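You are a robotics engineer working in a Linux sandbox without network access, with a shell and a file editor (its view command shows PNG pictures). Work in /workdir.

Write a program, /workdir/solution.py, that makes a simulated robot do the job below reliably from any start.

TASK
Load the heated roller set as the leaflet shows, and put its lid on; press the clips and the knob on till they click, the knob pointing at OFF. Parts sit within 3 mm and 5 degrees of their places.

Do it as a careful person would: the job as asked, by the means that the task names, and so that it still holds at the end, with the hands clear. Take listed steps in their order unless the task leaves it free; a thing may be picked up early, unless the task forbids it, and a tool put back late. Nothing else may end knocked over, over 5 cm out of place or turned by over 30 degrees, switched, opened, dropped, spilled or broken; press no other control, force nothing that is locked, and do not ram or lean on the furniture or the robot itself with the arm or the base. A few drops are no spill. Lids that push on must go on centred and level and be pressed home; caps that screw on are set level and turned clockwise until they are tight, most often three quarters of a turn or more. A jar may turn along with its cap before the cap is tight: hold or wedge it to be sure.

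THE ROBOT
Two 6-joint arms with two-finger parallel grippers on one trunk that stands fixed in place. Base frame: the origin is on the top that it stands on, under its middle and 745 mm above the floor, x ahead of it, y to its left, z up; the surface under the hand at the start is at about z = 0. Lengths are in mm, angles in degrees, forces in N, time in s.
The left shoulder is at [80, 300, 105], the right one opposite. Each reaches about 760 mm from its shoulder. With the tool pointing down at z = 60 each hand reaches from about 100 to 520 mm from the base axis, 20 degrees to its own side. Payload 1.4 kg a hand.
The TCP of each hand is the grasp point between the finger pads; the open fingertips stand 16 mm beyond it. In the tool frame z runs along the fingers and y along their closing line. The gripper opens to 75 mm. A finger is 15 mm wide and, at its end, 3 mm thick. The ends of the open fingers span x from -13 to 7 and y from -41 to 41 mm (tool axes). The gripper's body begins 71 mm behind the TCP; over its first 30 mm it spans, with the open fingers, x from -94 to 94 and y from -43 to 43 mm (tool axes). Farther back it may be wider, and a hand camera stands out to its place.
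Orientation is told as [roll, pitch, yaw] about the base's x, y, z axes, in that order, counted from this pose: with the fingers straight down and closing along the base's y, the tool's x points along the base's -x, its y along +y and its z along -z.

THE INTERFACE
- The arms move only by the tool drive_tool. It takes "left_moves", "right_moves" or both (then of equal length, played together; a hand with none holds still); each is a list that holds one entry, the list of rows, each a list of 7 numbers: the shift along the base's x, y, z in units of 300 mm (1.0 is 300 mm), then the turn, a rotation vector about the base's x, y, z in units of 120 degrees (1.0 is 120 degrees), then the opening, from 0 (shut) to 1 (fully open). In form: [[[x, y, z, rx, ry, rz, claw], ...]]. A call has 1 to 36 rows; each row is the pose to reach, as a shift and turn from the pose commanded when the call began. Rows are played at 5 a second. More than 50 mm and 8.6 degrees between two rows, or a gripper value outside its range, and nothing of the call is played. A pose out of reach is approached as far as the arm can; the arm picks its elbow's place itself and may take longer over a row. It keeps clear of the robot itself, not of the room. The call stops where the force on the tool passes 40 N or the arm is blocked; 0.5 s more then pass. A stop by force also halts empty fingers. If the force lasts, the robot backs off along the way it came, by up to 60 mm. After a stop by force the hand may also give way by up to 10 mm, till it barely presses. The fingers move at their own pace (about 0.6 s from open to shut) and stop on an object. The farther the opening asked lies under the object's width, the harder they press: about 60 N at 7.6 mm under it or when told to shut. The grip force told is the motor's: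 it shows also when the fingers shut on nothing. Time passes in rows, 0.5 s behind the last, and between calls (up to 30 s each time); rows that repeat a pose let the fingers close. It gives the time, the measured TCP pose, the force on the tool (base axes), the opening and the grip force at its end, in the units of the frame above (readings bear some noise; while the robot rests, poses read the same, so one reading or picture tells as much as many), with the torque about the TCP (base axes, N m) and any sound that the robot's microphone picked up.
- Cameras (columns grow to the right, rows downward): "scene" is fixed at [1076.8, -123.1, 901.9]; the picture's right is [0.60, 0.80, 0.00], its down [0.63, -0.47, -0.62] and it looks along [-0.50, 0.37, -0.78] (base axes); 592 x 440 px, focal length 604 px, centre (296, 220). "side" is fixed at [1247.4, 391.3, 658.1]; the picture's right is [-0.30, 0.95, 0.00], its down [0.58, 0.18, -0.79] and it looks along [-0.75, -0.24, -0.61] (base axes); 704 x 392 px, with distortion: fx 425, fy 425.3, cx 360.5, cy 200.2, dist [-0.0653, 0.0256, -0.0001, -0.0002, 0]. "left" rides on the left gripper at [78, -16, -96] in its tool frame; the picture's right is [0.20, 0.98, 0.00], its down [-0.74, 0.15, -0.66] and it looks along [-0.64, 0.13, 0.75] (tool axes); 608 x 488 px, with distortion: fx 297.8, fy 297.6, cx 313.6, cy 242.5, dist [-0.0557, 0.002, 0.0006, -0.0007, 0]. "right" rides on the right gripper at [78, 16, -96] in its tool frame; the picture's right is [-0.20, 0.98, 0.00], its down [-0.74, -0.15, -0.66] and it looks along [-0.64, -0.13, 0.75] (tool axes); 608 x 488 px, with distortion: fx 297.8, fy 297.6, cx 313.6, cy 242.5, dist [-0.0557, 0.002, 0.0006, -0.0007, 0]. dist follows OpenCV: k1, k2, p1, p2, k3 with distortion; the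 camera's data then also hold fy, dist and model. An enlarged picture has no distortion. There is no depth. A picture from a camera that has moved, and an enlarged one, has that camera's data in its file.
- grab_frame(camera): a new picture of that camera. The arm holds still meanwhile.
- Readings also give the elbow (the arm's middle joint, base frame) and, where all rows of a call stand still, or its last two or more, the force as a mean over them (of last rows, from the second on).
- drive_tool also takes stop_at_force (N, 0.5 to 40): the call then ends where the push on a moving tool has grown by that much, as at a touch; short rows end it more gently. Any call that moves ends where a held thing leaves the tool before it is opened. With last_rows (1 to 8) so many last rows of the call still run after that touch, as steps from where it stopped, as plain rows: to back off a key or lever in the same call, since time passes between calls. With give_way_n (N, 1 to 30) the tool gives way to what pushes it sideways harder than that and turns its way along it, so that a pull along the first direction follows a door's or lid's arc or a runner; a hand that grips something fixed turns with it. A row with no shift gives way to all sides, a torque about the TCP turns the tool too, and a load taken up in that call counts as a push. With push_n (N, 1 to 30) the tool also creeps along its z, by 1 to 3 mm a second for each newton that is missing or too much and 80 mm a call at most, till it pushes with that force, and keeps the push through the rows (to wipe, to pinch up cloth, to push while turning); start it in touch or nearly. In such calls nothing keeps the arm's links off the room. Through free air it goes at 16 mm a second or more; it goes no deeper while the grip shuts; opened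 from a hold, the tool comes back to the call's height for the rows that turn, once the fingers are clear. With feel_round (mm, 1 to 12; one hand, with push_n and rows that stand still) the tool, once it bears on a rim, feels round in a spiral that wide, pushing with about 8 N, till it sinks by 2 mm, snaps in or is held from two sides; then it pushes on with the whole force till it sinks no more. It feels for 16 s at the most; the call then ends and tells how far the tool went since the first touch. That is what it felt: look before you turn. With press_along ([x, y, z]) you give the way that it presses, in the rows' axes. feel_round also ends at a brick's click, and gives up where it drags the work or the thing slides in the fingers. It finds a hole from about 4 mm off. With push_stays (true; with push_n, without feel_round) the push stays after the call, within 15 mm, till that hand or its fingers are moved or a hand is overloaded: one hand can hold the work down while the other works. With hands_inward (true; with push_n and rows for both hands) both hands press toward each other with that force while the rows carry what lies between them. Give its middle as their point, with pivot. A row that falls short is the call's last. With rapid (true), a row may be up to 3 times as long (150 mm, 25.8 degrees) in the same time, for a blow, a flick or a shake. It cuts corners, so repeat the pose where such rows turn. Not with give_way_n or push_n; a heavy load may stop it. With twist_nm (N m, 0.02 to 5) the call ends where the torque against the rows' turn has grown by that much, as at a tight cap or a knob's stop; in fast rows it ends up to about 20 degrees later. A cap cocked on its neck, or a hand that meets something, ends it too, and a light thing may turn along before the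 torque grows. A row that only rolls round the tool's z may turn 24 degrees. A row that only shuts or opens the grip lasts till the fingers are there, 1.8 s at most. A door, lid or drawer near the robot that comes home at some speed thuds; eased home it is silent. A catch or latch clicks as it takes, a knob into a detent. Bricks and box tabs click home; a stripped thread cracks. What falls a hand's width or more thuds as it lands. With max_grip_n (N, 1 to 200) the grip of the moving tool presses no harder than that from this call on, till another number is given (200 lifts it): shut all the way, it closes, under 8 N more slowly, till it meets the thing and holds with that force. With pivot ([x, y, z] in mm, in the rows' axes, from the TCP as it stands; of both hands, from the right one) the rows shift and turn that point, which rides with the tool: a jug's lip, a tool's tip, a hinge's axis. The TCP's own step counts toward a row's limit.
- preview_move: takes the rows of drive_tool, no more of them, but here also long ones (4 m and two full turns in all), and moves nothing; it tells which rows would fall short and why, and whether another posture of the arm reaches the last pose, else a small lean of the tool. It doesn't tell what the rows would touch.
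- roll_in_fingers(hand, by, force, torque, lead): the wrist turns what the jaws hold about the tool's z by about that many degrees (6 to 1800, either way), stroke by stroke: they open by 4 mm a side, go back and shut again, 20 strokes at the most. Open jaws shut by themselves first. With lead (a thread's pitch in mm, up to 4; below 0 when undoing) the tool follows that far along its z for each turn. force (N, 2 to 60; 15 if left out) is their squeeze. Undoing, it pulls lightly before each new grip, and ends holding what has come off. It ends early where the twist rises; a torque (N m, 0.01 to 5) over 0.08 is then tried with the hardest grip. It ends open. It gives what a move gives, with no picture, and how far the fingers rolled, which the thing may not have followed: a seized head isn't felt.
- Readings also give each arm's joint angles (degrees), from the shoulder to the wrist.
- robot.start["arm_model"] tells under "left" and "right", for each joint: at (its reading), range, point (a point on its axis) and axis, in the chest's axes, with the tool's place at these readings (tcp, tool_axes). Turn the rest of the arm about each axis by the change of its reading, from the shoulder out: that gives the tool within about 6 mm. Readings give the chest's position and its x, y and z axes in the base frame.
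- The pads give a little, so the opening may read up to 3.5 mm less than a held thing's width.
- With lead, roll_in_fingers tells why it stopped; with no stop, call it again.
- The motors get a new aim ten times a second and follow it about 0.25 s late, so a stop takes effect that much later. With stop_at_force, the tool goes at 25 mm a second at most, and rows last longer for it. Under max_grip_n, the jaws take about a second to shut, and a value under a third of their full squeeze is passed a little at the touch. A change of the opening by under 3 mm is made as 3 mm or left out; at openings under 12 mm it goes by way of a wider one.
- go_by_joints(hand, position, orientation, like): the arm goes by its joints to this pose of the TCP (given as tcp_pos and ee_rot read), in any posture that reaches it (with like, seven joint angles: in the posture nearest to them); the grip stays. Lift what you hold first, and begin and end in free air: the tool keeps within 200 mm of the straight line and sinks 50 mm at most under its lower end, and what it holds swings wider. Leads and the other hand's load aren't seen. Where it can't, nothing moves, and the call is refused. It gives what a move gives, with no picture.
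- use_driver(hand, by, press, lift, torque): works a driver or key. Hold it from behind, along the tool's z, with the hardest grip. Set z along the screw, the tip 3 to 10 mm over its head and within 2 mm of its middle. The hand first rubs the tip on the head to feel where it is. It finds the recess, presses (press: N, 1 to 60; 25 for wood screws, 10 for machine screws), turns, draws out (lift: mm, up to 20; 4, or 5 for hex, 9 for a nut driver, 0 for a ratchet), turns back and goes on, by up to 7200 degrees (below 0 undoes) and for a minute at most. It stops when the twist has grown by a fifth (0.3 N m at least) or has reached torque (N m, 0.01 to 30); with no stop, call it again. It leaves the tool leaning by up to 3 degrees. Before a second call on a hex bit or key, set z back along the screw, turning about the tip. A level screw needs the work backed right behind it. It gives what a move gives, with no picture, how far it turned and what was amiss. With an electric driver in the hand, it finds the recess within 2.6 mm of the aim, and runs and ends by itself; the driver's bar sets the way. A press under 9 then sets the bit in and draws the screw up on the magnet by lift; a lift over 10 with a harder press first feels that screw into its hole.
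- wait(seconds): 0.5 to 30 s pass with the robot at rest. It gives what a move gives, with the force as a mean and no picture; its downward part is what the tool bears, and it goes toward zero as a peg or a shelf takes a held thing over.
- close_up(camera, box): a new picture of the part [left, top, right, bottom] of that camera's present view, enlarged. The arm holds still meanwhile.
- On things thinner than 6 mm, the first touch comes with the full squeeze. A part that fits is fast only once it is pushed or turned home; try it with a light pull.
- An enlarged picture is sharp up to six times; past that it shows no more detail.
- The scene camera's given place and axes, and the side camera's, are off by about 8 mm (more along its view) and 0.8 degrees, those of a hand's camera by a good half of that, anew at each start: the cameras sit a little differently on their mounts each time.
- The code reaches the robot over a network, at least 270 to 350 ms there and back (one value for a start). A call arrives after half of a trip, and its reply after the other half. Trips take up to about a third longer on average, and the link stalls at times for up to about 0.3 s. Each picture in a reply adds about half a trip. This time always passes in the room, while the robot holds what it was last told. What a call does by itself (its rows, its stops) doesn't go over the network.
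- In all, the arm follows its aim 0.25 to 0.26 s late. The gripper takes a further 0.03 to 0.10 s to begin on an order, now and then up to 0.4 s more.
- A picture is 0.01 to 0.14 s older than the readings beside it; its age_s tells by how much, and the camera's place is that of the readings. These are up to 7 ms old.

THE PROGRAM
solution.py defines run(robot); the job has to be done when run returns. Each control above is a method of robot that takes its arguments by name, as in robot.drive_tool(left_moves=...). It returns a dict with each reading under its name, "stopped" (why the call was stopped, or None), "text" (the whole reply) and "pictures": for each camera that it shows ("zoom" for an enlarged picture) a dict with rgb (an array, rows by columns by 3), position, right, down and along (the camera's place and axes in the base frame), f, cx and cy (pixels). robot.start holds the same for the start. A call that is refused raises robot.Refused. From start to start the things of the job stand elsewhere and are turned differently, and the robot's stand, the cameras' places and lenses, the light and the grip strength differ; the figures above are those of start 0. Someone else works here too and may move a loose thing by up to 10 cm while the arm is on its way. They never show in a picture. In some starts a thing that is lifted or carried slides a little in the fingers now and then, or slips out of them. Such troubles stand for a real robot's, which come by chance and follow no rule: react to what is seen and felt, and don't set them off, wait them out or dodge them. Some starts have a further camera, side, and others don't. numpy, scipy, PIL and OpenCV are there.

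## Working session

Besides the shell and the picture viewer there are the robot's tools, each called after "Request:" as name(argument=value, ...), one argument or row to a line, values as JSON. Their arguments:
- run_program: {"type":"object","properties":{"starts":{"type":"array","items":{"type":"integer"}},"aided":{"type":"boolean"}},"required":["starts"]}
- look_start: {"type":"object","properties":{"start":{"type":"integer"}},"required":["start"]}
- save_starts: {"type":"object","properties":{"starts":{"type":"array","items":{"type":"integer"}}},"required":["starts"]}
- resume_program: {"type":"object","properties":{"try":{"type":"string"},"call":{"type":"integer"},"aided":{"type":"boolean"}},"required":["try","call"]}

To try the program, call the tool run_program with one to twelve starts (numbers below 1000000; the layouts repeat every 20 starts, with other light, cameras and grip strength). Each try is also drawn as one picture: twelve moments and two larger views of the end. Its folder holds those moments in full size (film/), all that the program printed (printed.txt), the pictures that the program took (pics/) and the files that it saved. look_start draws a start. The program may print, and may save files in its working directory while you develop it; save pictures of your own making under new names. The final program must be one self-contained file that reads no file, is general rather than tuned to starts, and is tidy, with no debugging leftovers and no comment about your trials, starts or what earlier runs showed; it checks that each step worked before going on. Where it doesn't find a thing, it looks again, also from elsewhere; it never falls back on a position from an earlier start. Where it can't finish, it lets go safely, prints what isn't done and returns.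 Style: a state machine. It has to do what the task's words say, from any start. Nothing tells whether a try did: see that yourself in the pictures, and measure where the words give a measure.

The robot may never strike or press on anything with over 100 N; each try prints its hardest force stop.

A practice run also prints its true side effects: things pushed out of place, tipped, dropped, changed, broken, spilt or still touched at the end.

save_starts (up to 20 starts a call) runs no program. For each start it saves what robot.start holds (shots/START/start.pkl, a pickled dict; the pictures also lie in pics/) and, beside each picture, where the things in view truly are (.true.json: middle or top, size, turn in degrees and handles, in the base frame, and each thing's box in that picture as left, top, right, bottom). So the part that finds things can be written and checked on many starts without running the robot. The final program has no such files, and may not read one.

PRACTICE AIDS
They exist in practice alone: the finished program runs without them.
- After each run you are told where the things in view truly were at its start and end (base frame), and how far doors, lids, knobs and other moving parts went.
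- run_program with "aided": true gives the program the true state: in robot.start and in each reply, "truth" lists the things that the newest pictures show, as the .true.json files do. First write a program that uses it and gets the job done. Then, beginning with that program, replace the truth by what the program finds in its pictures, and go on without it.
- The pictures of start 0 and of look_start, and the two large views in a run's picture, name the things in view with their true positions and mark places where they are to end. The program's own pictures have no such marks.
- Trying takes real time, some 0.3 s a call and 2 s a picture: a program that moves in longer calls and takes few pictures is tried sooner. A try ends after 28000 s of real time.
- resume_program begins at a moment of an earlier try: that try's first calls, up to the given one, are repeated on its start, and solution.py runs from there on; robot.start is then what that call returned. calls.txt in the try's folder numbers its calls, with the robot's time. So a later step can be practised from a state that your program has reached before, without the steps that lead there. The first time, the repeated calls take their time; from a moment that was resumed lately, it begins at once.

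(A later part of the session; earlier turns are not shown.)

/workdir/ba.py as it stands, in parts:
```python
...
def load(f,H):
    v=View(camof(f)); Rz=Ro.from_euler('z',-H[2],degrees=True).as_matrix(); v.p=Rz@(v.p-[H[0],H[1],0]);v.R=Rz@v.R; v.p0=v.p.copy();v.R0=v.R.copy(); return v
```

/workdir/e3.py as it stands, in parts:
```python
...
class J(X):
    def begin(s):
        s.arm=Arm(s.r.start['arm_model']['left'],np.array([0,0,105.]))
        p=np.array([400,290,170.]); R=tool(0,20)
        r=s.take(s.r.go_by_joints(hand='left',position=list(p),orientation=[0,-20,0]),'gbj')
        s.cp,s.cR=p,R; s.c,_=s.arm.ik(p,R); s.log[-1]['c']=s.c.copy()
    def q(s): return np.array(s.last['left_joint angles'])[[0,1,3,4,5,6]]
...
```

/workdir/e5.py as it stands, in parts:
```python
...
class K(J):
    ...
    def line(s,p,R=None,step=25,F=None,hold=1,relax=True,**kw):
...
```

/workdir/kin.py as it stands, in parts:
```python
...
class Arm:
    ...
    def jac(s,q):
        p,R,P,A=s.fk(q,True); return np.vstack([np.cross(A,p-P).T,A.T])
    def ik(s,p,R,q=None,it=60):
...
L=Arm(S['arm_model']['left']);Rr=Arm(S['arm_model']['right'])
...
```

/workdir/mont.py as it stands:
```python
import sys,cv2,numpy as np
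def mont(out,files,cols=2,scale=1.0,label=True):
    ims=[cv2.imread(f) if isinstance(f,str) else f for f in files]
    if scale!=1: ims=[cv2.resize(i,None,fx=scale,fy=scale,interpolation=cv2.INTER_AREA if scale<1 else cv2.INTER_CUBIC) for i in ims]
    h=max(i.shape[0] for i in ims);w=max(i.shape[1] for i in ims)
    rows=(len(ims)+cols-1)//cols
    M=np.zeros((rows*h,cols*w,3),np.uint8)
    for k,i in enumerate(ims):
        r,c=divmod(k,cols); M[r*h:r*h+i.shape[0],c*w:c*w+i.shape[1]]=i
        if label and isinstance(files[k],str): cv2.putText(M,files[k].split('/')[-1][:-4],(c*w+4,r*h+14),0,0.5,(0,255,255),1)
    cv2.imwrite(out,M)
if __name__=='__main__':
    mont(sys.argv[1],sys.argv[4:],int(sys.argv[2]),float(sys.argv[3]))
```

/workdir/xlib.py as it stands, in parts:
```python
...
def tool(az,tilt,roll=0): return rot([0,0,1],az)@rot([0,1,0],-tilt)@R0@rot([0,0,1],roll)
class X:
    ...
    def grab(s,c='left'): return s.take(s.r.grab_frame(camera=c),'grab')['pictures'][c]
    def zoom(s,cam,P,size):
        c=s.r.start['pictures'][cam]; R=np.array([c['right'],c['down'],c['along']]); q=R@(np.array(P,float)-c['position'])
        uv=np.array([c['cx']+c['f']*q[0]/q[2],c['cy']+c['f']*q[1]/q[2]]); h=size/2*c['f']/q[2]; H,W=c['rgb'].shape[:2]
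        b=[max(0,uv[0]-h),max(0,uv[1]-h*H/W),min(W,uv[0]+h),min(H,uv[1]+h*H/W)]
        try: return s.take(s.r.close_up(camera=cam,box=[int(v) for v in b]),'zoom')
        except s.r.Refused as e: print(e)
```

Request:
run_program(
  starts=[16],
  aided=true,
)

```text
start 16: the program ran to its end; ended at 62 s after 34 calls; force stops 0; side effects: none; picture: runs/012_start16/film.png
truly, at the start (base frame, mm): roller heater middle [550.0, 142.0, 53.0], turned 180.0 degrees; large roller middle [345.0, 282.0, 40.0], turned -180.0 degrees; large roller middle [279.0, 216.0, 40.0], turned 180.0 degrees; large roller middle [213.0, 150.0, 40.0], turned 180.0 degrees; roller lid middle [825.0, 182.0, 57.0], turned -90.0 degrees; large roller middle [345.0, 84.0, 40.0], turned 180.0 degrees; medium roller middle [279.0, 282.0, 40.0], turned -180.0 degrees; medium roller middle [213.0, 216.0, 40.0], turned 180.0 degrees; medium roller middle [345.0, 150.0, 40.0], turned 180.0 degrees; medium roller middle [279.0, 84.0, 40.0], turned 180.0 degrees; small roller middle [213.0, 282.0, 40.0], turned -180.0 degrees; small roller middle [345.0, 216.0, 40.0], turned 180.0 degrees; small roller middle [279.0, 150.0, 40.0], turned 180.0 degrees; small roller middle [213.0, 84.0, 40.0], turned 180.0 degrees; roller clip middle [670.0, 287.0, 27.0], turned -175.0 degrees; roller clip middle [610.0, 287.0, 27.0], turned 172.0 degrees
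truly, at the end (base frame, mm): roller heater middle [548.0, 146.0, 53.0], turned -178.0 degrees; large roller middle [345.0, 282.0, 40.0], turned -180.0 degrees; large roller middle [279.0, 216.0, 40.0], turned 180.0 degrees; large roller middle [213.0, 150.0, 40.0], turned 180.0 degrees; roller lid middle [825.0, 182.0, 57.0], turned -90.0 degrees; large roller middle [345.0, 84.0, 40.0], turned 180.0 degrees; medium roller middle [279.0, 282.0, 40.0], turned -180.0 degrees; medium roller middle [213.0, 216.0, 40.0], turned 180.0 degrees; medium roller middle [345.0, 150.0, 40.0], turned 180.0 degrees; medium roller middle [279.0, 84.0, 40.0], turned 180.0 degrees; small roller middle [213.0, 282.0, 40.0], turned -180.0 degrees; small roller middle [345.0, 216.0, 40.0], turned 180.0 degrees; small roller middle [279.0, 150.0, 40.0], turned 180.0 degrees; small roller middle [213.0, 84.0, 40.0], turned 180.0 degrees; roller clip middle [670.0, 287.0, 27.0], turned -175.0 degrees; roller clip middle [610.0, 287.0, 27.0], turned 172.0 degrees
   line [600. 275. 170.] got [598.3 277.  167.4] F [0.8, -0.3, -0.5] rot [-0.1, -49.3, -7.6] t 4.2
   line [700. 255. 150.] got [698.  256.  147.1] F [-0.3, 0.8, -0.2] rot [0.4, -64.3, -8.5] t 6.6
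   LID [825.0, 182.0, 57.0] -90.0 0
   line [759. 264. 120.] got [756.9 263.  121.3] F [-6.0, 0.0, -1.5] rot [-66.0, -33.0, 72.1] t 10.9
   line [763. 264.  92.] got [762.6 263.1  98.3] F [-6.0, -1.3, -1.2] rot [-66.5, -32.9, 72.6] t 13.2
push t 16.1 p [764.8 263.4  89.7] rot [-67.8, -33.3, 73.3] F [1.9, -0.7, 3.4] w 0.0 31.9 
drag t 19.7 p [762.  263.3  77.9] rot [-74.5, -34.8, 77.1] F [8.8, 0.5, 4.7] w 0.0 32.4 
   LID [825.0, 182.0, 57.0] -90.0 0
up t 22.3 p [746.3 264.6  82.9] rot [-67.2, -33.4, 74.2] F [13.5, 1.0, -3.4] w 0.0 32.0 
up t 23.6 p [734.5 262.9 135.8] rot [-67.8, -33.4, 74.1] F [4.0, -0.7, -1.3] w 0.0 32.0 
sync t 25.0 p [704.4 254.6 128.8] rot [-8.3, -64.0, 2.2] F [-0.9, 1.1, -4.4] w 0.0 32.5 
   line [759. 264. 120.] got [757.8 263.6 123.3] F [1.7, -1.7, 0.5] rot [-66.0, -33.2, 72.1] t 28.8
   line [763. 264.  92.] got [762.6 263.5  96.3] F [2.7, -0.9, 0.3] rot [-66.3, -32.8, 72.4] t 31.2
push t 34.1 p [769.7 263.4  79.3] rot [-71.1, -34.0, 75.0] F [2.2, -0.1, 4.1] w 0.0 31.9 
drag t 38.2 p [770.1 262.9  80.2] rot [-81.3, -35.5, 81.0] F [-1.0, -0.1, 1.2] w 0.0 32.4 stopped in row 11 (left hand): the arm was blocked (hand on something outside); the commanded pose is now the measured one
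   LID [825.0, 182.0, 57.0] -90.0 0
up t 40.8 p [763.  262.7 139.5] rot [-82.1, -35.6, 81.4] F [3.9, 0.4, -1.3] w 0.0 32.0 
up t 42.1 p [752.8 262.3 174. ] rot [-81.1, -35.5, 80.8] F [2.0, -0.8, -2.5] w 0.0 32.1 
sync t 43.5 p [704.8 251.7 130.1] rot [-9.8, -64.5, 2.5] F [-0.1, 0.1, -5.1] w 0.0 32.2 
   line [759. 287. 120.] got [757.5 287.  123.9] F [-1.9, -1.3, 0.2] rot [-64.7, -37.7, 69.7] t 47.0
   line [763. 287.  74.] got [762.9 286.2  79.5] F [-7.4, -0.6, -0.7] rot [-65.0, -37.4, 70.1] t 50.1
push t 53.0 p [765.8 286.7  70.3] rot [-66.5, -37.9, 70.9] F [1.6, 0.0, 4.1] w 45.4 0.0 
drag t 56.6 p [762.1 286.7  62.5] rot [-73.9, -35.5, 75.8] F [8.4, 1.6, 5.8] w 45.4 0.1 
   LID [825.0, 182.0, 57.0] -90.0 0
up t 59.2 p [743.6 288.4  72.8] rot [-66.5, -36.6, 71.4] F [10.5, 1.1, -1.8] w 45.4 0.0 
up t 60.4 p [735.4 292.2 117.5] rot [-66.7, -38.0, 72.4] F [6.8, -0.2, -0.2] w 45.4 0.0 
sync t 61.8 p [703.8 247.1 136.1] rot [-10.2, -65.0, 1.8] F [-2.0, -0.1, -2.5] w 45.4 0.0
```

```bash
cd /workdir && P=runs/012_start16/pics && python3 mont.py v/m1.png 2 0.8 $(ls $P/*zoom.png | head -6)
```

```text
(no output)
```

View /workdir/v/m1.png

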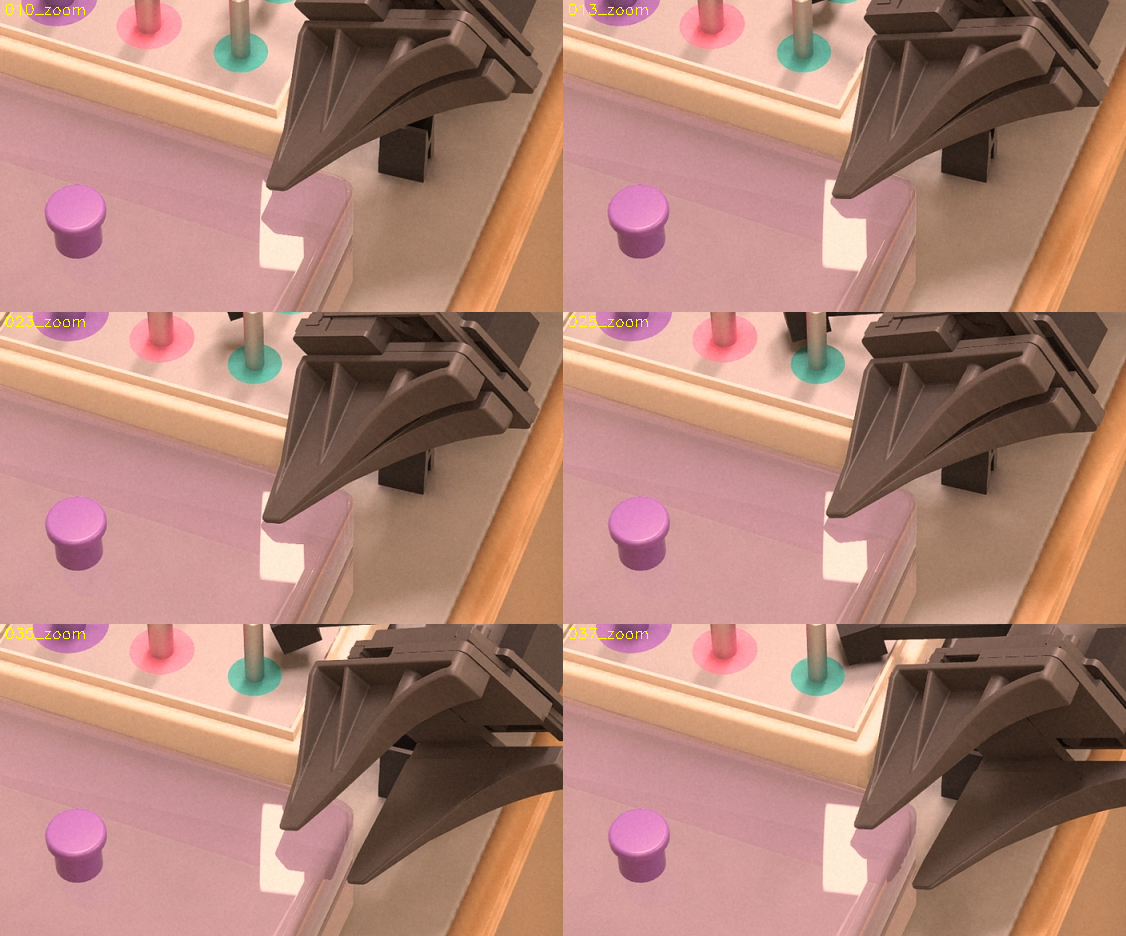

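```bash
cd /workdir && cat > e7.py <<'EOF'
def lid(x):
    x.grab('scene')
    t=[t for t in x.last_truth() if t['name']=='roller lid'][0]; print('   LID',t['centre'],t['yaw'],t['tilt']); return np.array(t['centre'])
def run(robot):
    x=K(robot); x.begin()
    x.line([600,275,170],tool(-8,50),g=0)
    x.line([700,265,150],tool(-8,65),g=0); c=lid(x)
    for f,roll,g in ((6.5,50,0),(6.5,-14,.5)):
        R=tool(-5,68 if g==0 else 64,roll); y=c[1]+(82 if g==0 else 107+4); z=0 if g==0 else -2
        x0=c[0]-(62 if g==0 else 76)
        x.line([x0-5,y,115],R,g=g); x.line([x0,y,84+z],R,step=6); 
        x.line(x.p+[0,0,-4],R,F=np.array([0,0,-f])); print(x.c-x.q()); x.zoom('side',[750,260,90],260)
        for k in range(2):
            x.line(x.p+[-9,0,0],R,F=np.array([-3,0,-f]),step=2,relax=False,hold=0); print(x.c-x.q()); 
            if x.last['stopped']: return
        x.zoom('side',[750,260,90],260)
        c=lid(x)
        x.line(x.p+[-3,0,25],R)
EOF
cat xlib.py e3.py e5.py e7.py > solution.py && python3 dry.py | grep -c short
```

```text
0
```

Request:
run_program(
  starts=[16],
  aided=true,
)

```text
start 16: the program ran to its end; ended at 37 s after 22 calls; force stops 0; side effects: none; picture: runs/013_start16/film.png
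truly, at the start (base frame, mm): roller heater middle [550.0, 142.0, 53.0], turned 180.0 degrees; large roller middle [345.0, 282.0, 40.0], turned -180.0 degrees; large roller middle [279.0, 216.0, 40.0], turned 180.0 degrees; large roller middle [213.0, 150.0, 40.0], turned 180.0 degrees; roller lid middle [825.0, 182.0, 57.0], turned -90.0 degrees; large roller middle [345.0, 84.0, 40.0], turned 180.0 degrees; medium roller middle [279.0, 282.0, 40.0], turned -180.0 degrees; medium roller middle [213.0, 216.0, 40.0], turned 180.0 degrees; medium roller middle [345.0, 150.0, 40.0], turned 180.0 degrees; medium roller middle [279.0, 84.0, 40.0], turned 180.0 degrees; small roller middle [213.0, 282.0, 40.0], turned -180.0 degrees; small roller middle [345.0, 216.0, 40.0], turned 180.0 degrees; small roller middle [279.0, 150.0, 40.0], turned 180.0 degrees; small roller middle [213.0, 84.0, 40.0], turned 180.0 degrees; roller clip middle [670.0, 287.0, 27.0], turned -175.0 degrees; roller clip middle [610.0, 287.0, 27.0], turned 172.0 degrees
truly, at the end (base frame, mm): roller heater middle [550.0, 142.0, 53.0], turned 180.0 degrees; large roller middle [345.0, 282.0, 40.0], turned -180.0 degrees; large roller middle [279.0, 216.0, 40.0], turned 180.0 degrees; large roller middle [213.0, 150.0, 40.0], turned 180.0 degrees; roller lid middle [825.0, 182.0, 57.0], turned -90.0 degrees; large roller middle [345.0, 84.0, 40.0], turned 180.0 degrees; medium roller middle [279.0, 282.0, 40.0], turned -180.0 degrees; medium roller middle [213.0, 216.0, 40.0], turned 180.0 degrees; medium roller middle [345.0, 150.0, 40.0], turned 180.0 degrees; medium roller middle [279.0, 84.0, 40.0], turned 180.0 degrees; small roller middle [213.0, 282.0, 40.0], turned -180.0 degrees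; small roller middle [345.0, 216.0, 40.0], turned 180.0 degrees; small roller middle [279.0, 150.0, 40.0], turned 180.0 degrees; small roller middle [213.0, 84.0, 40.0], turned 180.0 degrees; roller clip middle [670.0, 287.0, 27.0], turned -175.0 degrees; roller clip middle [610.0, 287.0, 27.0], turned 172.0 degrees
   line [600. 275. 170.] got [598.  276.3 167.3] F [-0.8, -0.1, -1.3] rot [-0.1, -49.2, -7.6] t 4.2
   line [700. 265. 150.] got [697.6 266.7 147.5] F [-1.3, 0.6, -0.6] rot [0.5, -64.3, -8.4] t 6.5
   LID [825.0, 182.0, 57.0] -90.0 0
   line [758. 264. 115.] got [757.4 264.  118.7] F [0.9, 0.1, 0.2] rot [62.2, -37.2, -77.5] t 10.3
   line [763. 264.  84.] got [763.1 263.5  89. ] F [-2.2, -0.6, -1.0] rot [62.4, -36.7, -77.8] t 12.8
   line [763.1 263.5  85. ] got [761.7 263.7  83.8] F [-5.7, 0.8, 4.7] rot [61.6, -36.6, -77.3] t 14.6
[ 0.   3.1  1.6  7.5 -0.3  1. ]
   line [752.7 263.7  83.8] got [753.2 263.9  84.2] F [12.8, -1.4, 5.0] rot [62.4, -36.9, -77.7] t 17.0
[0.2 1.3 3.4 8.7 1.  1.3]
   line [744.2 263.9  84.2] got [744.6 263.5  84.3] F [13.0, 0.0, 5.4] rot [62.2, -36.8, -77.4] t 18.9
[0.6 1.2 3.6 8.4 0.8 1.2]
   LID [825.0, 182.0, 57.0] -90.0 0
   line [741.6 263.5 109.3] got [740.9 265.2 103.8] F [0.0, 0.4, -1.6] rot [61.4, -36.5, -77.1] t 21.8
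   line [744. 293. 115.] got [743.2 294.6 119.9] F [-4.2, 0.0, -0.9] rot [-25.5, -61.4, 23.9] t 25.7
   line [749. 293.  82.] got [748.5 292.6  87.2] F [-6.7, -0.2, -1.4] rot [-26.7, -61.1, 25.1] t 28.4
   line [748.5 292.6  83.2] got [745.4 292.   78.8] F [4.4, 0.9, 6.8] rot [-25.6, -59.5, 23.9] t 30.0
[ 0.   2.7  2.1  6.   0.5 -0.4]
   line [736.4 292.   78.8] got [715.1 290.9  48.1] F [0.2, 0.2, 2.4] rot [-22.0, -53.9, 20.9] t 32.5
[ 0.1  1.3  1.5  2.9  0.3 -0.6]
   line [706.1 290.9  48.1] got [689.6 290.7  26.8] F [12.7, 0.6, 7.4] rot [-21.6, -55.3, 20.4] t 34.3
[-0.   1.1  3.3  2.5  1.2 -0.8]
   LID [825.0, 182.0, 57.0] -90.0 0
   line [686.6 290.7  51.8] got [686.7 290.3  48.2] F [3.9, 0.6, -0.4] rot [-25.9, -60.1, 24.2] t 37.2
```

```bash
cd /workdir && P=runs/013_start16/pics && python3 mont.py v/m1.png 2 0.8 $(ls $P/*zoom.png | head -6)
```

```text
(no output)
```

View /workdir/v/m1.png

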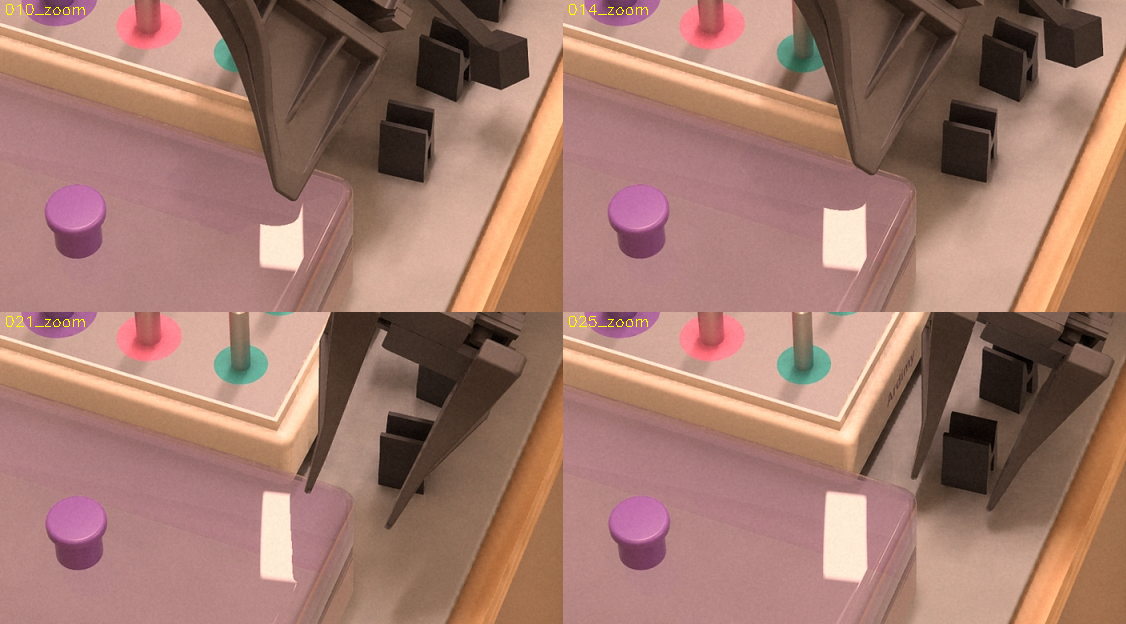

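```bash
cd /workdir && python3 - <<'EOF'
from kin import *
np.set_printoptions(precision=1,suppress=True,linewidth=200)
print(L.at,L.pt,L.ax,L.tcp,L.R,sep='\n')
for z in (97,):
  for roll in (0,15,30,45,60,90):
    out=[]
    for tilt in (65,70,75,80,85,90,95):
        q=np.array([0,50,50,10,90,0.]); best=None
        for r in np.arange(680,800,1.):
            q1,e=L.ik(np.array([60+r,300,z]),tool(0,tilt,roll),q,200)
            if e<.3: best=(r,q1); q=q1
            else: break
        if best: out.append('%d: %d (el %.0f)'%(tilt,best[0]+16*np.sin(np.radians(tilt)),best[1][2]))
    print(z,roll,out)
import json,glob
for s in range(20):
    t=json.load(open(glob.glob(f'shots/{s}/pics/*scene.true.json')[0]))
    t=t if isinstance(t,list) else t.get('things',t)
    d={a['name']:a for a in t}
    l=d['roller lid']['centre'];h=d['roller heater']['centre']
    print(s,l,d['roller lid']['yaw'],h,d['roller heater']['yaw'],round(np.hypot(l[0]-60,l[1]-300)), pickle.load(open(f'shots/{s}/start.pkl','rb'))['chest position'])
print(d['roller lid'])
EOF
```

```text
[ 0.7 24.8 76.4 78.5 88.9  1. ]
[[ 60.  300.   64.2]
 [ 80.  299.7 105.1]
 [190.6 298.4 344.8]
 [442.6 295.4 356.3]
 [482.5 294.9 282.5]
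 [443.2 294.7 247. ]]
[[ 0.  0. -1.]
 [ 0.  1.  0.]
 [ 0.  1.  0.]
 [ 0.  1.  0.]
 [ 1. -0.  0.]
 [-0.  0.  1.]]
[399.8 291.9 115.8]
[[-1. -0.  0.]
 [-0.  1. -0.]
 [-0. -0. -1.]]
97 0 ['65: 732 (el 14)', '70: 749 (el 14)', '75: 763 (el 14)', '80: 774 (el 19)', '85: 784 (el 14)', '90: 791 (el 18)', '95: 794 (el 18)']
97 15 ['65: 733 (el 14)', '70: 750 (el 14)', '75: 763 (el 18)', '80: 775 (el 14)', '85: 784 (el 14)', '90: 791 (el 18)', '95: 794 (el 16)']
97 30 ['65: 735 (el 18)', '70: 752 (el 14)', '75: 765 (el 16)', '80: 776 (el 15)', '85: 784 (el 19)', '90: 791 (el 18)', '95: 793 (el 19)']
97 45 ['65: 739 (el 19)', '70: 755 (el 17)', '75: 767 (el 19)', '80: 778 (el 14)', '85: 785 (el 18)', '90: 791 (el 18)', '95: 792 (el 19)']
97 60 ['65: 745 (el 14)', '70: 759 (el 19)', '75: 771 (el 14)', '80: 780 (el 14)', '85: 786 (el 18)', '90: 791 (el 17)', '95: 791 (el 18)']
97 90 ['65: 758 (el 14)', '70: 770 (el 16)', '75: 779 (el 14)', '80: 785 (el 17)', '85: 789 (el 14)', '90: 791 (el 14)', '95: 788 (el 18)']
0 [827.0, 166.0, 57.0] -89.0 [552.0, 121.0, 53.0] -179.0 779 [0.0, 0.0, 105.1]
1 [829.0, 175.0, 57.0] -90.0 [553.0, 137.0, 53.0] 180.0 779 [-0.1, 0.1, 104.9]
2 [823.0, 159.0, 57.0] -90.0 [548.0, 119.0, 53.0] 180.0 776 [0.0, -0.0, 105.1]
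3 [823.0, 168.0, 57.0] -89.0 [549.0, 124.0, 53.0] -179.0 774 [-0.0, 0.1, 105.0]
4 [827.0, 167.0, 57.0] -88.0 [553.0, 117.0, 53.0] -178.0 778 [-0.0, -0.1, 105.0]
5 [820.0, 162.0, 57.0] -91.0 [544.0, 125.0, 53.0] 179.0 772 [-0.0, -0.1, 104.9]
6 [822.0, 154.0, 57.0] -92.0 [546.0, 123.0, 53.0] 178.0 776 [-0.3, 0.1, 105.0]
7 [826.0, 151.0, 57.0] -90.0 [551.0, 112.0, 53.0] 180.0 780 [-0.1, -0.0, 104.7]
8 [823.0, 166.0, 57.0] -91.0 [547.0, 131.0, 53.0] 179.0 775 [-0.0, 0.0, 105.1]
9 [819.0, 163.0, 57.0] -91.0 [544.0, 128.0, 53.0] 179.0 771 [-0.1, -0.2, 105.1]
10 [828.0, 169.0, 57.0] -89.0 [554.0, 125.0, 53.0] -179.0 779 [-0.1, -0.0, 105.1]
11 [828.0, 164.0, 57.0] -92.0 [552.0, 132.0, 53.0] 178.0 780 [-0.0, 0.2, 104.9]
12 [823.0, 162.0, 57.0] -89.0 [548.0, 119.0, 53.0] -179.0 775 [-0.0, -0.0, 104.9]
13 [825.0, 182.0, 57.0] -90.0 [550.0, 142.0, 53.0] 180.0 774 [0.0, -0.1, 105.1]
14 [825.0, 182.0, 57.0] -90.0 [550.0, 142.0, 53.0] 180.0 774 [0.0, 0.1, 105.1]
15 [825.0, 182.0, 57.0] -90.0 [550.0, 142.0, 53.0] 180.0 774 [0.2, 0.1, 105.0]
16 [825.0, 182.0, 57.0] -90.0 [550.0, 142.0, 53.0] 180.0 774 [-0.0, -0.1, 105.1]
17 [825.0, 182.0, 57.0] -90.0 [550.0, 142.0, 53.0] 180.0 774 [0.2, -0.1, 104.9]
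18 [825.0, 182.0, 57.0] -90.0 [550.0, 142.0, 53.0] 180.0 774 [0.0, -0.1, 105.0]
19 [825.0, 182.0, 57.0] -90.0 [550.0, 142.0, 53.0] 180.0 774 [-0.0, -0.1, 105.1]
{'name': 'roller lid', 'centre': [825.0, 182.0, 57.0], 'size': [214.0, 162.0, 96.0], 'yaw': -90.0, 'tilt': 0, 'foot_top_z': [9.0, 105.0], 'box': [259, 295, 445, 440]}
```

```bash
cd /workdir
P=runs/004_start15/pics && python3 mont.py v/m1.png 5 0.5 $(ls $P/*zoom.png)
```

```text
(no output)
```

View /workdir/v/m1.png

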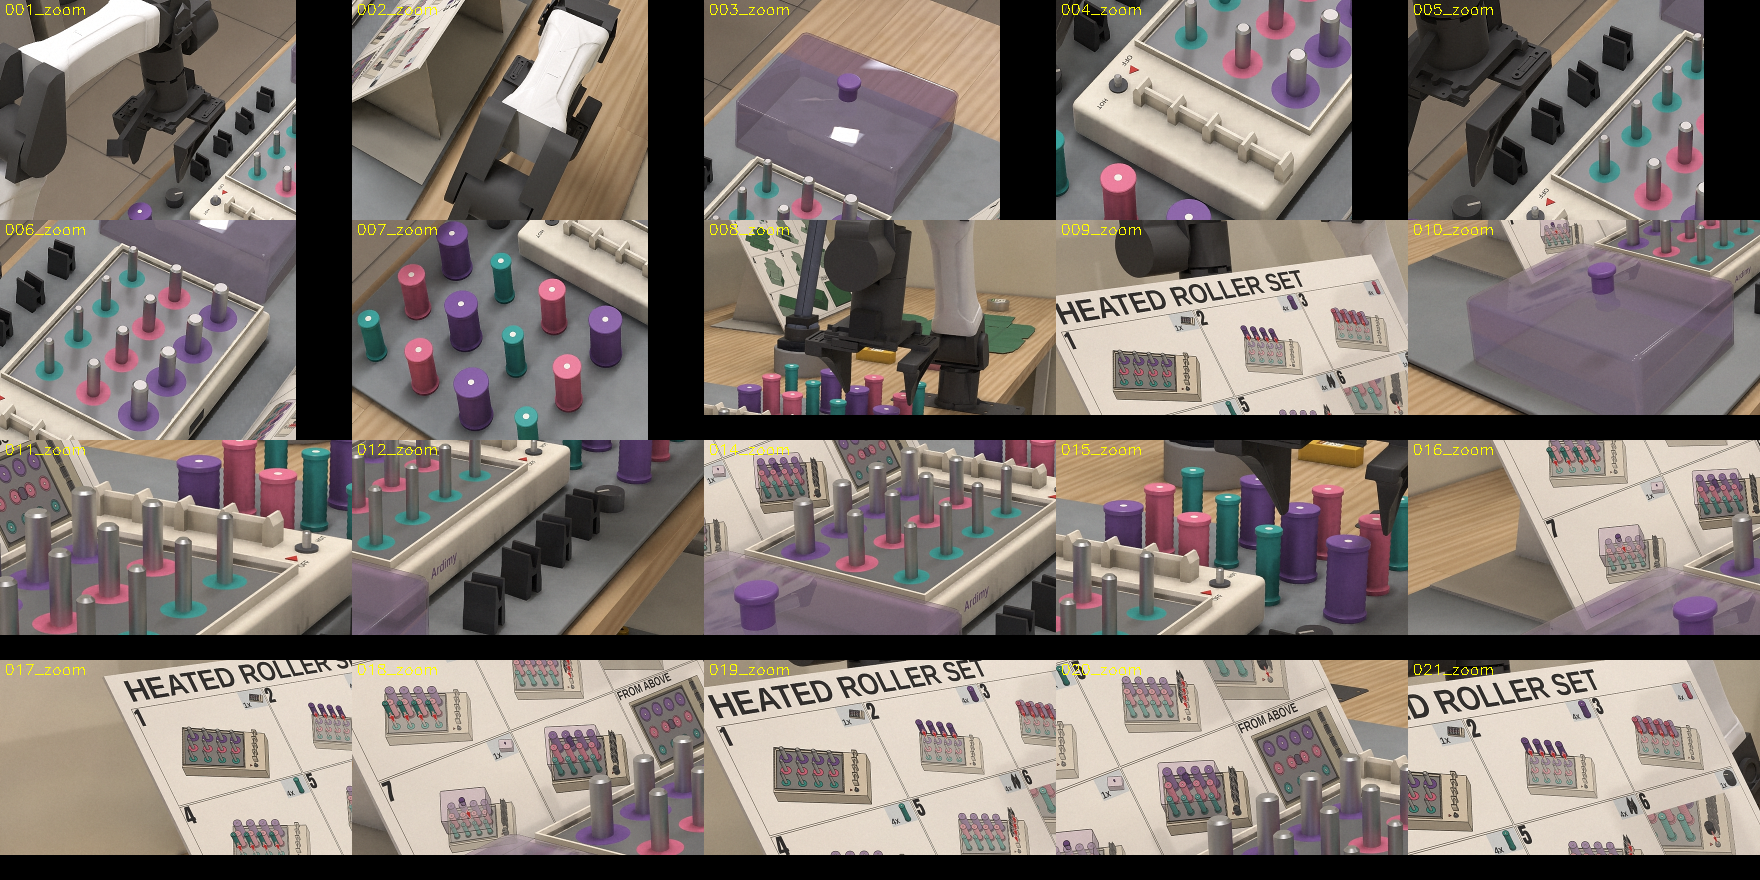

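```bash
cd /workdir && cat fitarm.py trk.py; cat runs/009_start15/pics/004_zoom.json; python3 - <<'EOF'
import pickle
S=pickle.load(open('shots/3/start.pkl','rb')); print(S.keys()); print(S['arm_model']['left']); print({k:(v if k!='rgb' else v.shape) for k,v in S['pictures']['left'].items()})
for s in range(20):
    S=pickle.load(open(f'shots/{s}/start.pkl','rb')); c=S['pictures']['scene']; print(s,list(S['pictures']),[round(v) for v in c['position']],round(c['f']),S['left_tcp_pos'],round(S['pictures']['left']['f']))
EOF
```

```text
from kin import *
from scipy.optimize import least_squares
np.set_printoptions(precision=2,suppress=True,linewidth=200)
T=pickle.load(open('trk.pkl','rb'))
ix=[0,1,3,4,5,6]
def grav(A,q):
    p,R,P,Ax=A.fk(q,True)
    ms=[(1.2,(P[1]+P[2])/2,1),(1.0,(P[2]+P[3])/2,2),(.45,P[4],3),(.4,P[5],4),(.7,P[5]+R[:,2]*40,5)]
    return np.array([sum(m*9.81e-3*np.cross(c-P[j],[0,0,-1])@Ax[j] for m,c,k in ms if k>=j) for j in range(6)])
for s in T:
    D=[d for d in T[s] if d['r']]; A=Arm(D[0]['arm'],(0,0,105)); 
    for d in D:
        l=d['l']; d['pr']=np.array(l['left_tcp_pos']); d['Rr']=Ro.from_euler('xyz',l['left_ee_rot'],degrees=True).as_matrix()@R0
        d['q']=np.array(l['left_joint angles'])[ix]; d['g']=grav(A,d['q']); d['e']=l['c']-d['q']; d['J']=A.jac(d['q'])
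        d['mp']=d['Rr'].T@(d['p0']-d['pr']); d['mR']=d['Rr'].T@d['R0']
    mp=np.mean([d['mp'] for d in D],0); mR=Ro.from_matrix([d['mR'] for d in D]).mean().as_matrix(); print(s,'mount',mp,np.std([d['mp'] for d in D],0))
    def res(x,use):
        out=[]
        for d in D:
            dq=x[:6]+use[0]*x[6:12]*d['g']+use[1]*x[12:18]*np.tanh(d['e']/[.2,.5,.5,.5,.4,.3])
            p0,R0_=A.fk(d['q']); p,R=A.fk(d['q']+dq); p=p+d['pr']-p0; R=R@R0_.T@d['Rr']
            pc=p+R@(mp+x[18:21]); Rc=R@Ro.from_rotvec(np.radians(x[21:24])).as_matrix()@mR
            dR=d['R']@Rc.T; tt=d['p']+dR@(p-pc)
            out.append(np.r_[tt-p-use[2]*x[24:27],3*Ro.from_matrix(dR).as_rotvec(degrees=True)])
        return np.array(out)
    sig=np.r_[[2]*6,[.3]*6,[.3]*6,[4]*3,[.5]*3,[2]*3]
    for use in ((0,0,0),(0,1,0),(1,1,0),(1,1,1)):
        r=least_squares(lambda x:np.r_[res(x,use).ravel()/.5,x/sig],np.zeros(27),loss='soft_l1'); E=res(r.x,use)
        print(use,'rms',np.sqrt((E**2).mean(0))/[1,1,1,3,3,3],'max',abs(E).max(0)/[1,1,1,3,3,3]); 
        if use[0]: print('    off',r.x[:6],'comp',r.x[6:12],'back',r.x[12:18],'\n    mount',r.x[18:24],r.x[24:])
print(D[0]['g'],D[12]['g'],D[25]['g'])
from ba import *
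import json
out={}
for s in (15,16,17):
    Lg=pickle.load(open(f'runs/008_start{s}/log.pkl','rb')); fs=sorted(glob.glob(f'runs/008_start{s}/pics/*left.png'))[1:]
    st=[Lg[i-1] for i,l in enumerate(Lg) if l['tag']=='grab']; assert len(st)==len(fs); out[s]=[]
    for f,l in zip(fs,st):
        v=load(f,(550,142,0)); coarse(v,G,1,np.array([5,5,5,2.5,2.5,2.5])); r=track(v,G,1)
        out[s].append(dict(f=f,l=l,p=v.p+[550,142,0],R=v.R,p0=v.p0+[550,142,0],R0=v.R0,r=r,arm=Lg[0]['arm_model']['left']))
pickle.dump(out,open('trk.pkl','wb'))
{"position": [331.8, 201.3, 233.7], "right": [0.0716, 0.9949, -0.0717], "down": [0.4921, 0.0274, 0.8701], "along": [0.8676, -0.0975, -0.4877], "f": 407.8, "cx": 308.7, "cy": 205.3, "age_s": 0.039}dict_keys(['stopped', 'text', 'time', 'left_tcp_pos', 'left_ee_rot', 'left_contact_force', 'left_moment', 'left_gripper_width', 'left_finger_force', 'left_joint angles', 'left_elbow', 'right_tcp_pos', 'right_ee_rot', 'right_contact_force', 'right_moment', 'right_gripper_width', 'right_finger_force', 'right_joint angles', 'right_elbow', 'chest position', 'chest axes', 'pictures', 'arm_model'])
{'at': [0.71, 24.78, 0.0, 76.37, 78.43, 88.81, 0.85], 'range': [[-148.0, 173.0], [-88.0, 118.0], [0.0, 0.0], [2.0, 175.0], [-88.0, 88.0], [2.0, 178.0], [-118.0, 118.0]], 'point': [[60.0, 300.0, -40.9], [80.0, 299.7, 0.0], [80.0, 299.7, 0.0], [190.6, 298.4, 239.7], [442.6, 295.3, 251.2], [482.6, 294.8, 177.5], [443.4, 294.5, 141.9]], 'axis': [[0.0, 0.0, -1.0], [0.0123, 0.9999, 0.0], [0.0, 0.0, 0.0], [0.0123, 0.9999, 0.0], [0.0123, 0.9999, 0.0], [0.9999, -0.0123, 0.0073], [-0.007, 0.0209, 0.9998]], 'slides': [False, False, False, False, False, False, False], 'tcp': [400.3, 291.7, 10.6], 'tool_axes': [[-1.0, -0.0024, -0.007], [-0.0023, 0.9998, -0.0209], [0.007, -0.0209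, -0.9998]]}
{'position': array([321.6, 277.9, 212. ]), 'right': array([-0.2059,  0.9784, -0.0204]), 'down': array([0.7343, 0.1683, 0.6576]), 'along': array([ 0.6468,  0.1205, -0.753 ]), 'f': 297.8, 'cx': 313.6, 'cy': 242.5, 'fy': 297.6, 'dist': array([-0.0557,  0.002 ,  0.0006, -0.0007,  0.    ]), 'model': 'radial', 'age_s': 0.042, 'rgb': (488, 608, 3)}
0 ['scene', 'right', 'left', 'side'] [1077, -123, 902] 604 [399.7, 291.6, 115.7] 298
1 ['scene', 'right', 'left', 'side'] [1284, -239, 633] 487 [400.1, 292.1, 114.2] 298
2 ['scene', 'right', 'left', 'side'] [-236, -198, 1129] 604 [398.8, 291.8, 114.9] 298
3 ['scene', 'right', 'left', 'side'] [981, -270, 902] 604 [400.3, 291.8, 115.6] 298
4 ['scene', 'right', 'left', 'side'] [-118, -59, 768] 481 [399.7, 292.8, 114.5] 298
5 ['scene', 'right', 'left', 'side'] [1194, -316, 694] 494 [399.7, 292.1, 114.3] 298
6 ['scene', 'right', 'left', 'side'] [1278, -216, 1174] 604 [399.3, 292.1, 115.1] 298
7 ['scene', 'right', 'left', 'side'] [-17, -49, 878] 462 [398.7, 291.7, 110.9] 298
8 ['scene', 'right', 'left', 'side'] [1408, -222, 1062] 604 [399.8, 290.9, 115.5] 298
9 ['scene', 'right', 'left', 'side'] [1460, -166, 1021] 604 [399.0, 291.5, 115.4] 298
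10 ['scene', 'right', 'left', 'side'] [970, -257, 927] 604 [400.7, 293.2, 115.5] 298
11 ['scene', 'right', 'left', 'side'] [1087, -5, 923] 592 [398.2, 292.3, 116.5] 298
12 ['scene', 'right', 'left', 'side'] [1099, -238, 837] 604 [398.5, 292.5, 115.7] 298
13 ['scene', 'right', 'left', 'side'] [1096, -272, 834] 604 [399.8, 292.2, 124.5] 298
14 ['scene', 'right', 'left', 'side'] [1252, -182, 711] 487 [397.9, 291.9, 115.2] 298
15 ['scene', 'right', 'left', 'side'] [-244, -326, 1084] 604 [399.8, 291.5, 115.8] 298
16 ['scene', 'right', 'left', 'side'] [-77, -276, 749] 556 [399.1, 291.6, 115.4] 298
17 ['scene', 'right', 'left', 'side'] [1186, -320, 710] 604 [398.8, 292.5, 114.1] 298
18 ['scene', 'right', 'left', 'side'] [955, -263, 935] 604 [399.2, 291.6, 125.2] 298
19 ['scene', 'right', 'left', 'side'] [1200, -222, 756] 604 [399.3, 293.0, 114.9] 298
```

```bash
cd /workdir && python3 - <<'EOF'
import pickle,numpy as np
from kin import *
np.set_printoptions(precision=2,suppress=True,linewidth=200)
for run in ('008_start15','008_start16','009_start15','013_start16'):
    Lg=pickle.load(open(f'runs/{run}/log.pkl','rb')); E=[];T=[];Q=[]
    for d in Lg:
        if 'c' in d:
            q=np.array(d['left_joint angles'])[[0,1,3,4,5,6]]; J=L.jac(q); J[:3]/=1000
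            E.append(d['c']-q); T.append(np.degrees(-J.T@np.r_[d['left_contact_force'],d['left_moment']]))
    E=np.array(E);T=np.array(T)
    for j in range(6):
        k=np.polyfit(T[:,j],E[:,j],1); print(run,j,'Kp %.1f off %.2f res %.2f max %.2f'%(1/k[0],k[1],(E[:,j]-np.polyval(k,T[:,j])).std(),abs(E[:,j]-T[:,j]/[80,80,80,10,10,10][j]).max()))
EOF
```

```text
008_start15 0 Kp 62.7 off -0.02 res 0.30 max 0.62
008_start15 1 Kp -79.0 off -0.56 res 1.09 max 3.13
008_start15 2 Kp 154.6 off -0.14 res 0.47 max 2.29
008_start15 3 Kp 167.3 off -0.16 res 1.29 max 17.30
008_start15 4 Kp -263.6 off -0.11 res 1.16 max 3.04
008_start15 5 Kp 8.5 off -0.06 res 0.67 max 2.94
008_start16 0 Kp 69.8 off -0.04 res 0.25 max 0.60
008_start16 1 Kp -89.0 off -0.57 res 1.05 max 3.16
008_start16 2 Kp 152.2 off -0.09 res 0.43 max 2.40
008_start16 3 Kp 191.7 off -0.12 res 1.27 max 18.33
008_start16 4 Kp -112.1 off -0.11 res 1.13 max 3.25
008_start16 5 Kp 9.6 off -0.08 res 0.64 max 2.73
009_start15 0 Kp 99.9 off -0.00 res 0.16 max 0.45
009_start15 1 Kp 79.4 off 0.01 res 0.58 max 1.23
009_start15 2 Kp 82.1 off 0.09 res 0.52 max 1.26
009_start15 3 Kp 17.6 off 1.18 res 3.20 max 9.10
009_start15 4 Kp 11.8 off 0.09 res 0.62 max 2.32
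009_start15 5 Kp 22.1 off 0.02 res 0.16 max 0.83
013_start16 0 Kp 321.9 off 0.09 res 0.19 max 0.62
013_start16 1 Kp 142.9 off 0.28 res 0.63 max 1.93
013_start16 2 Kp 86.0 off 0.18 res 0.41 max 0.72
013_start16 3 Kp 26.4 off 1.14 res 2.46 max 9.73
013_start16 4 Kp 76.5 off 0.29 res 0.50 max 2.63
013_start16 5 Kp 14.8 off 0.06 res 0.26 max 0.89
```

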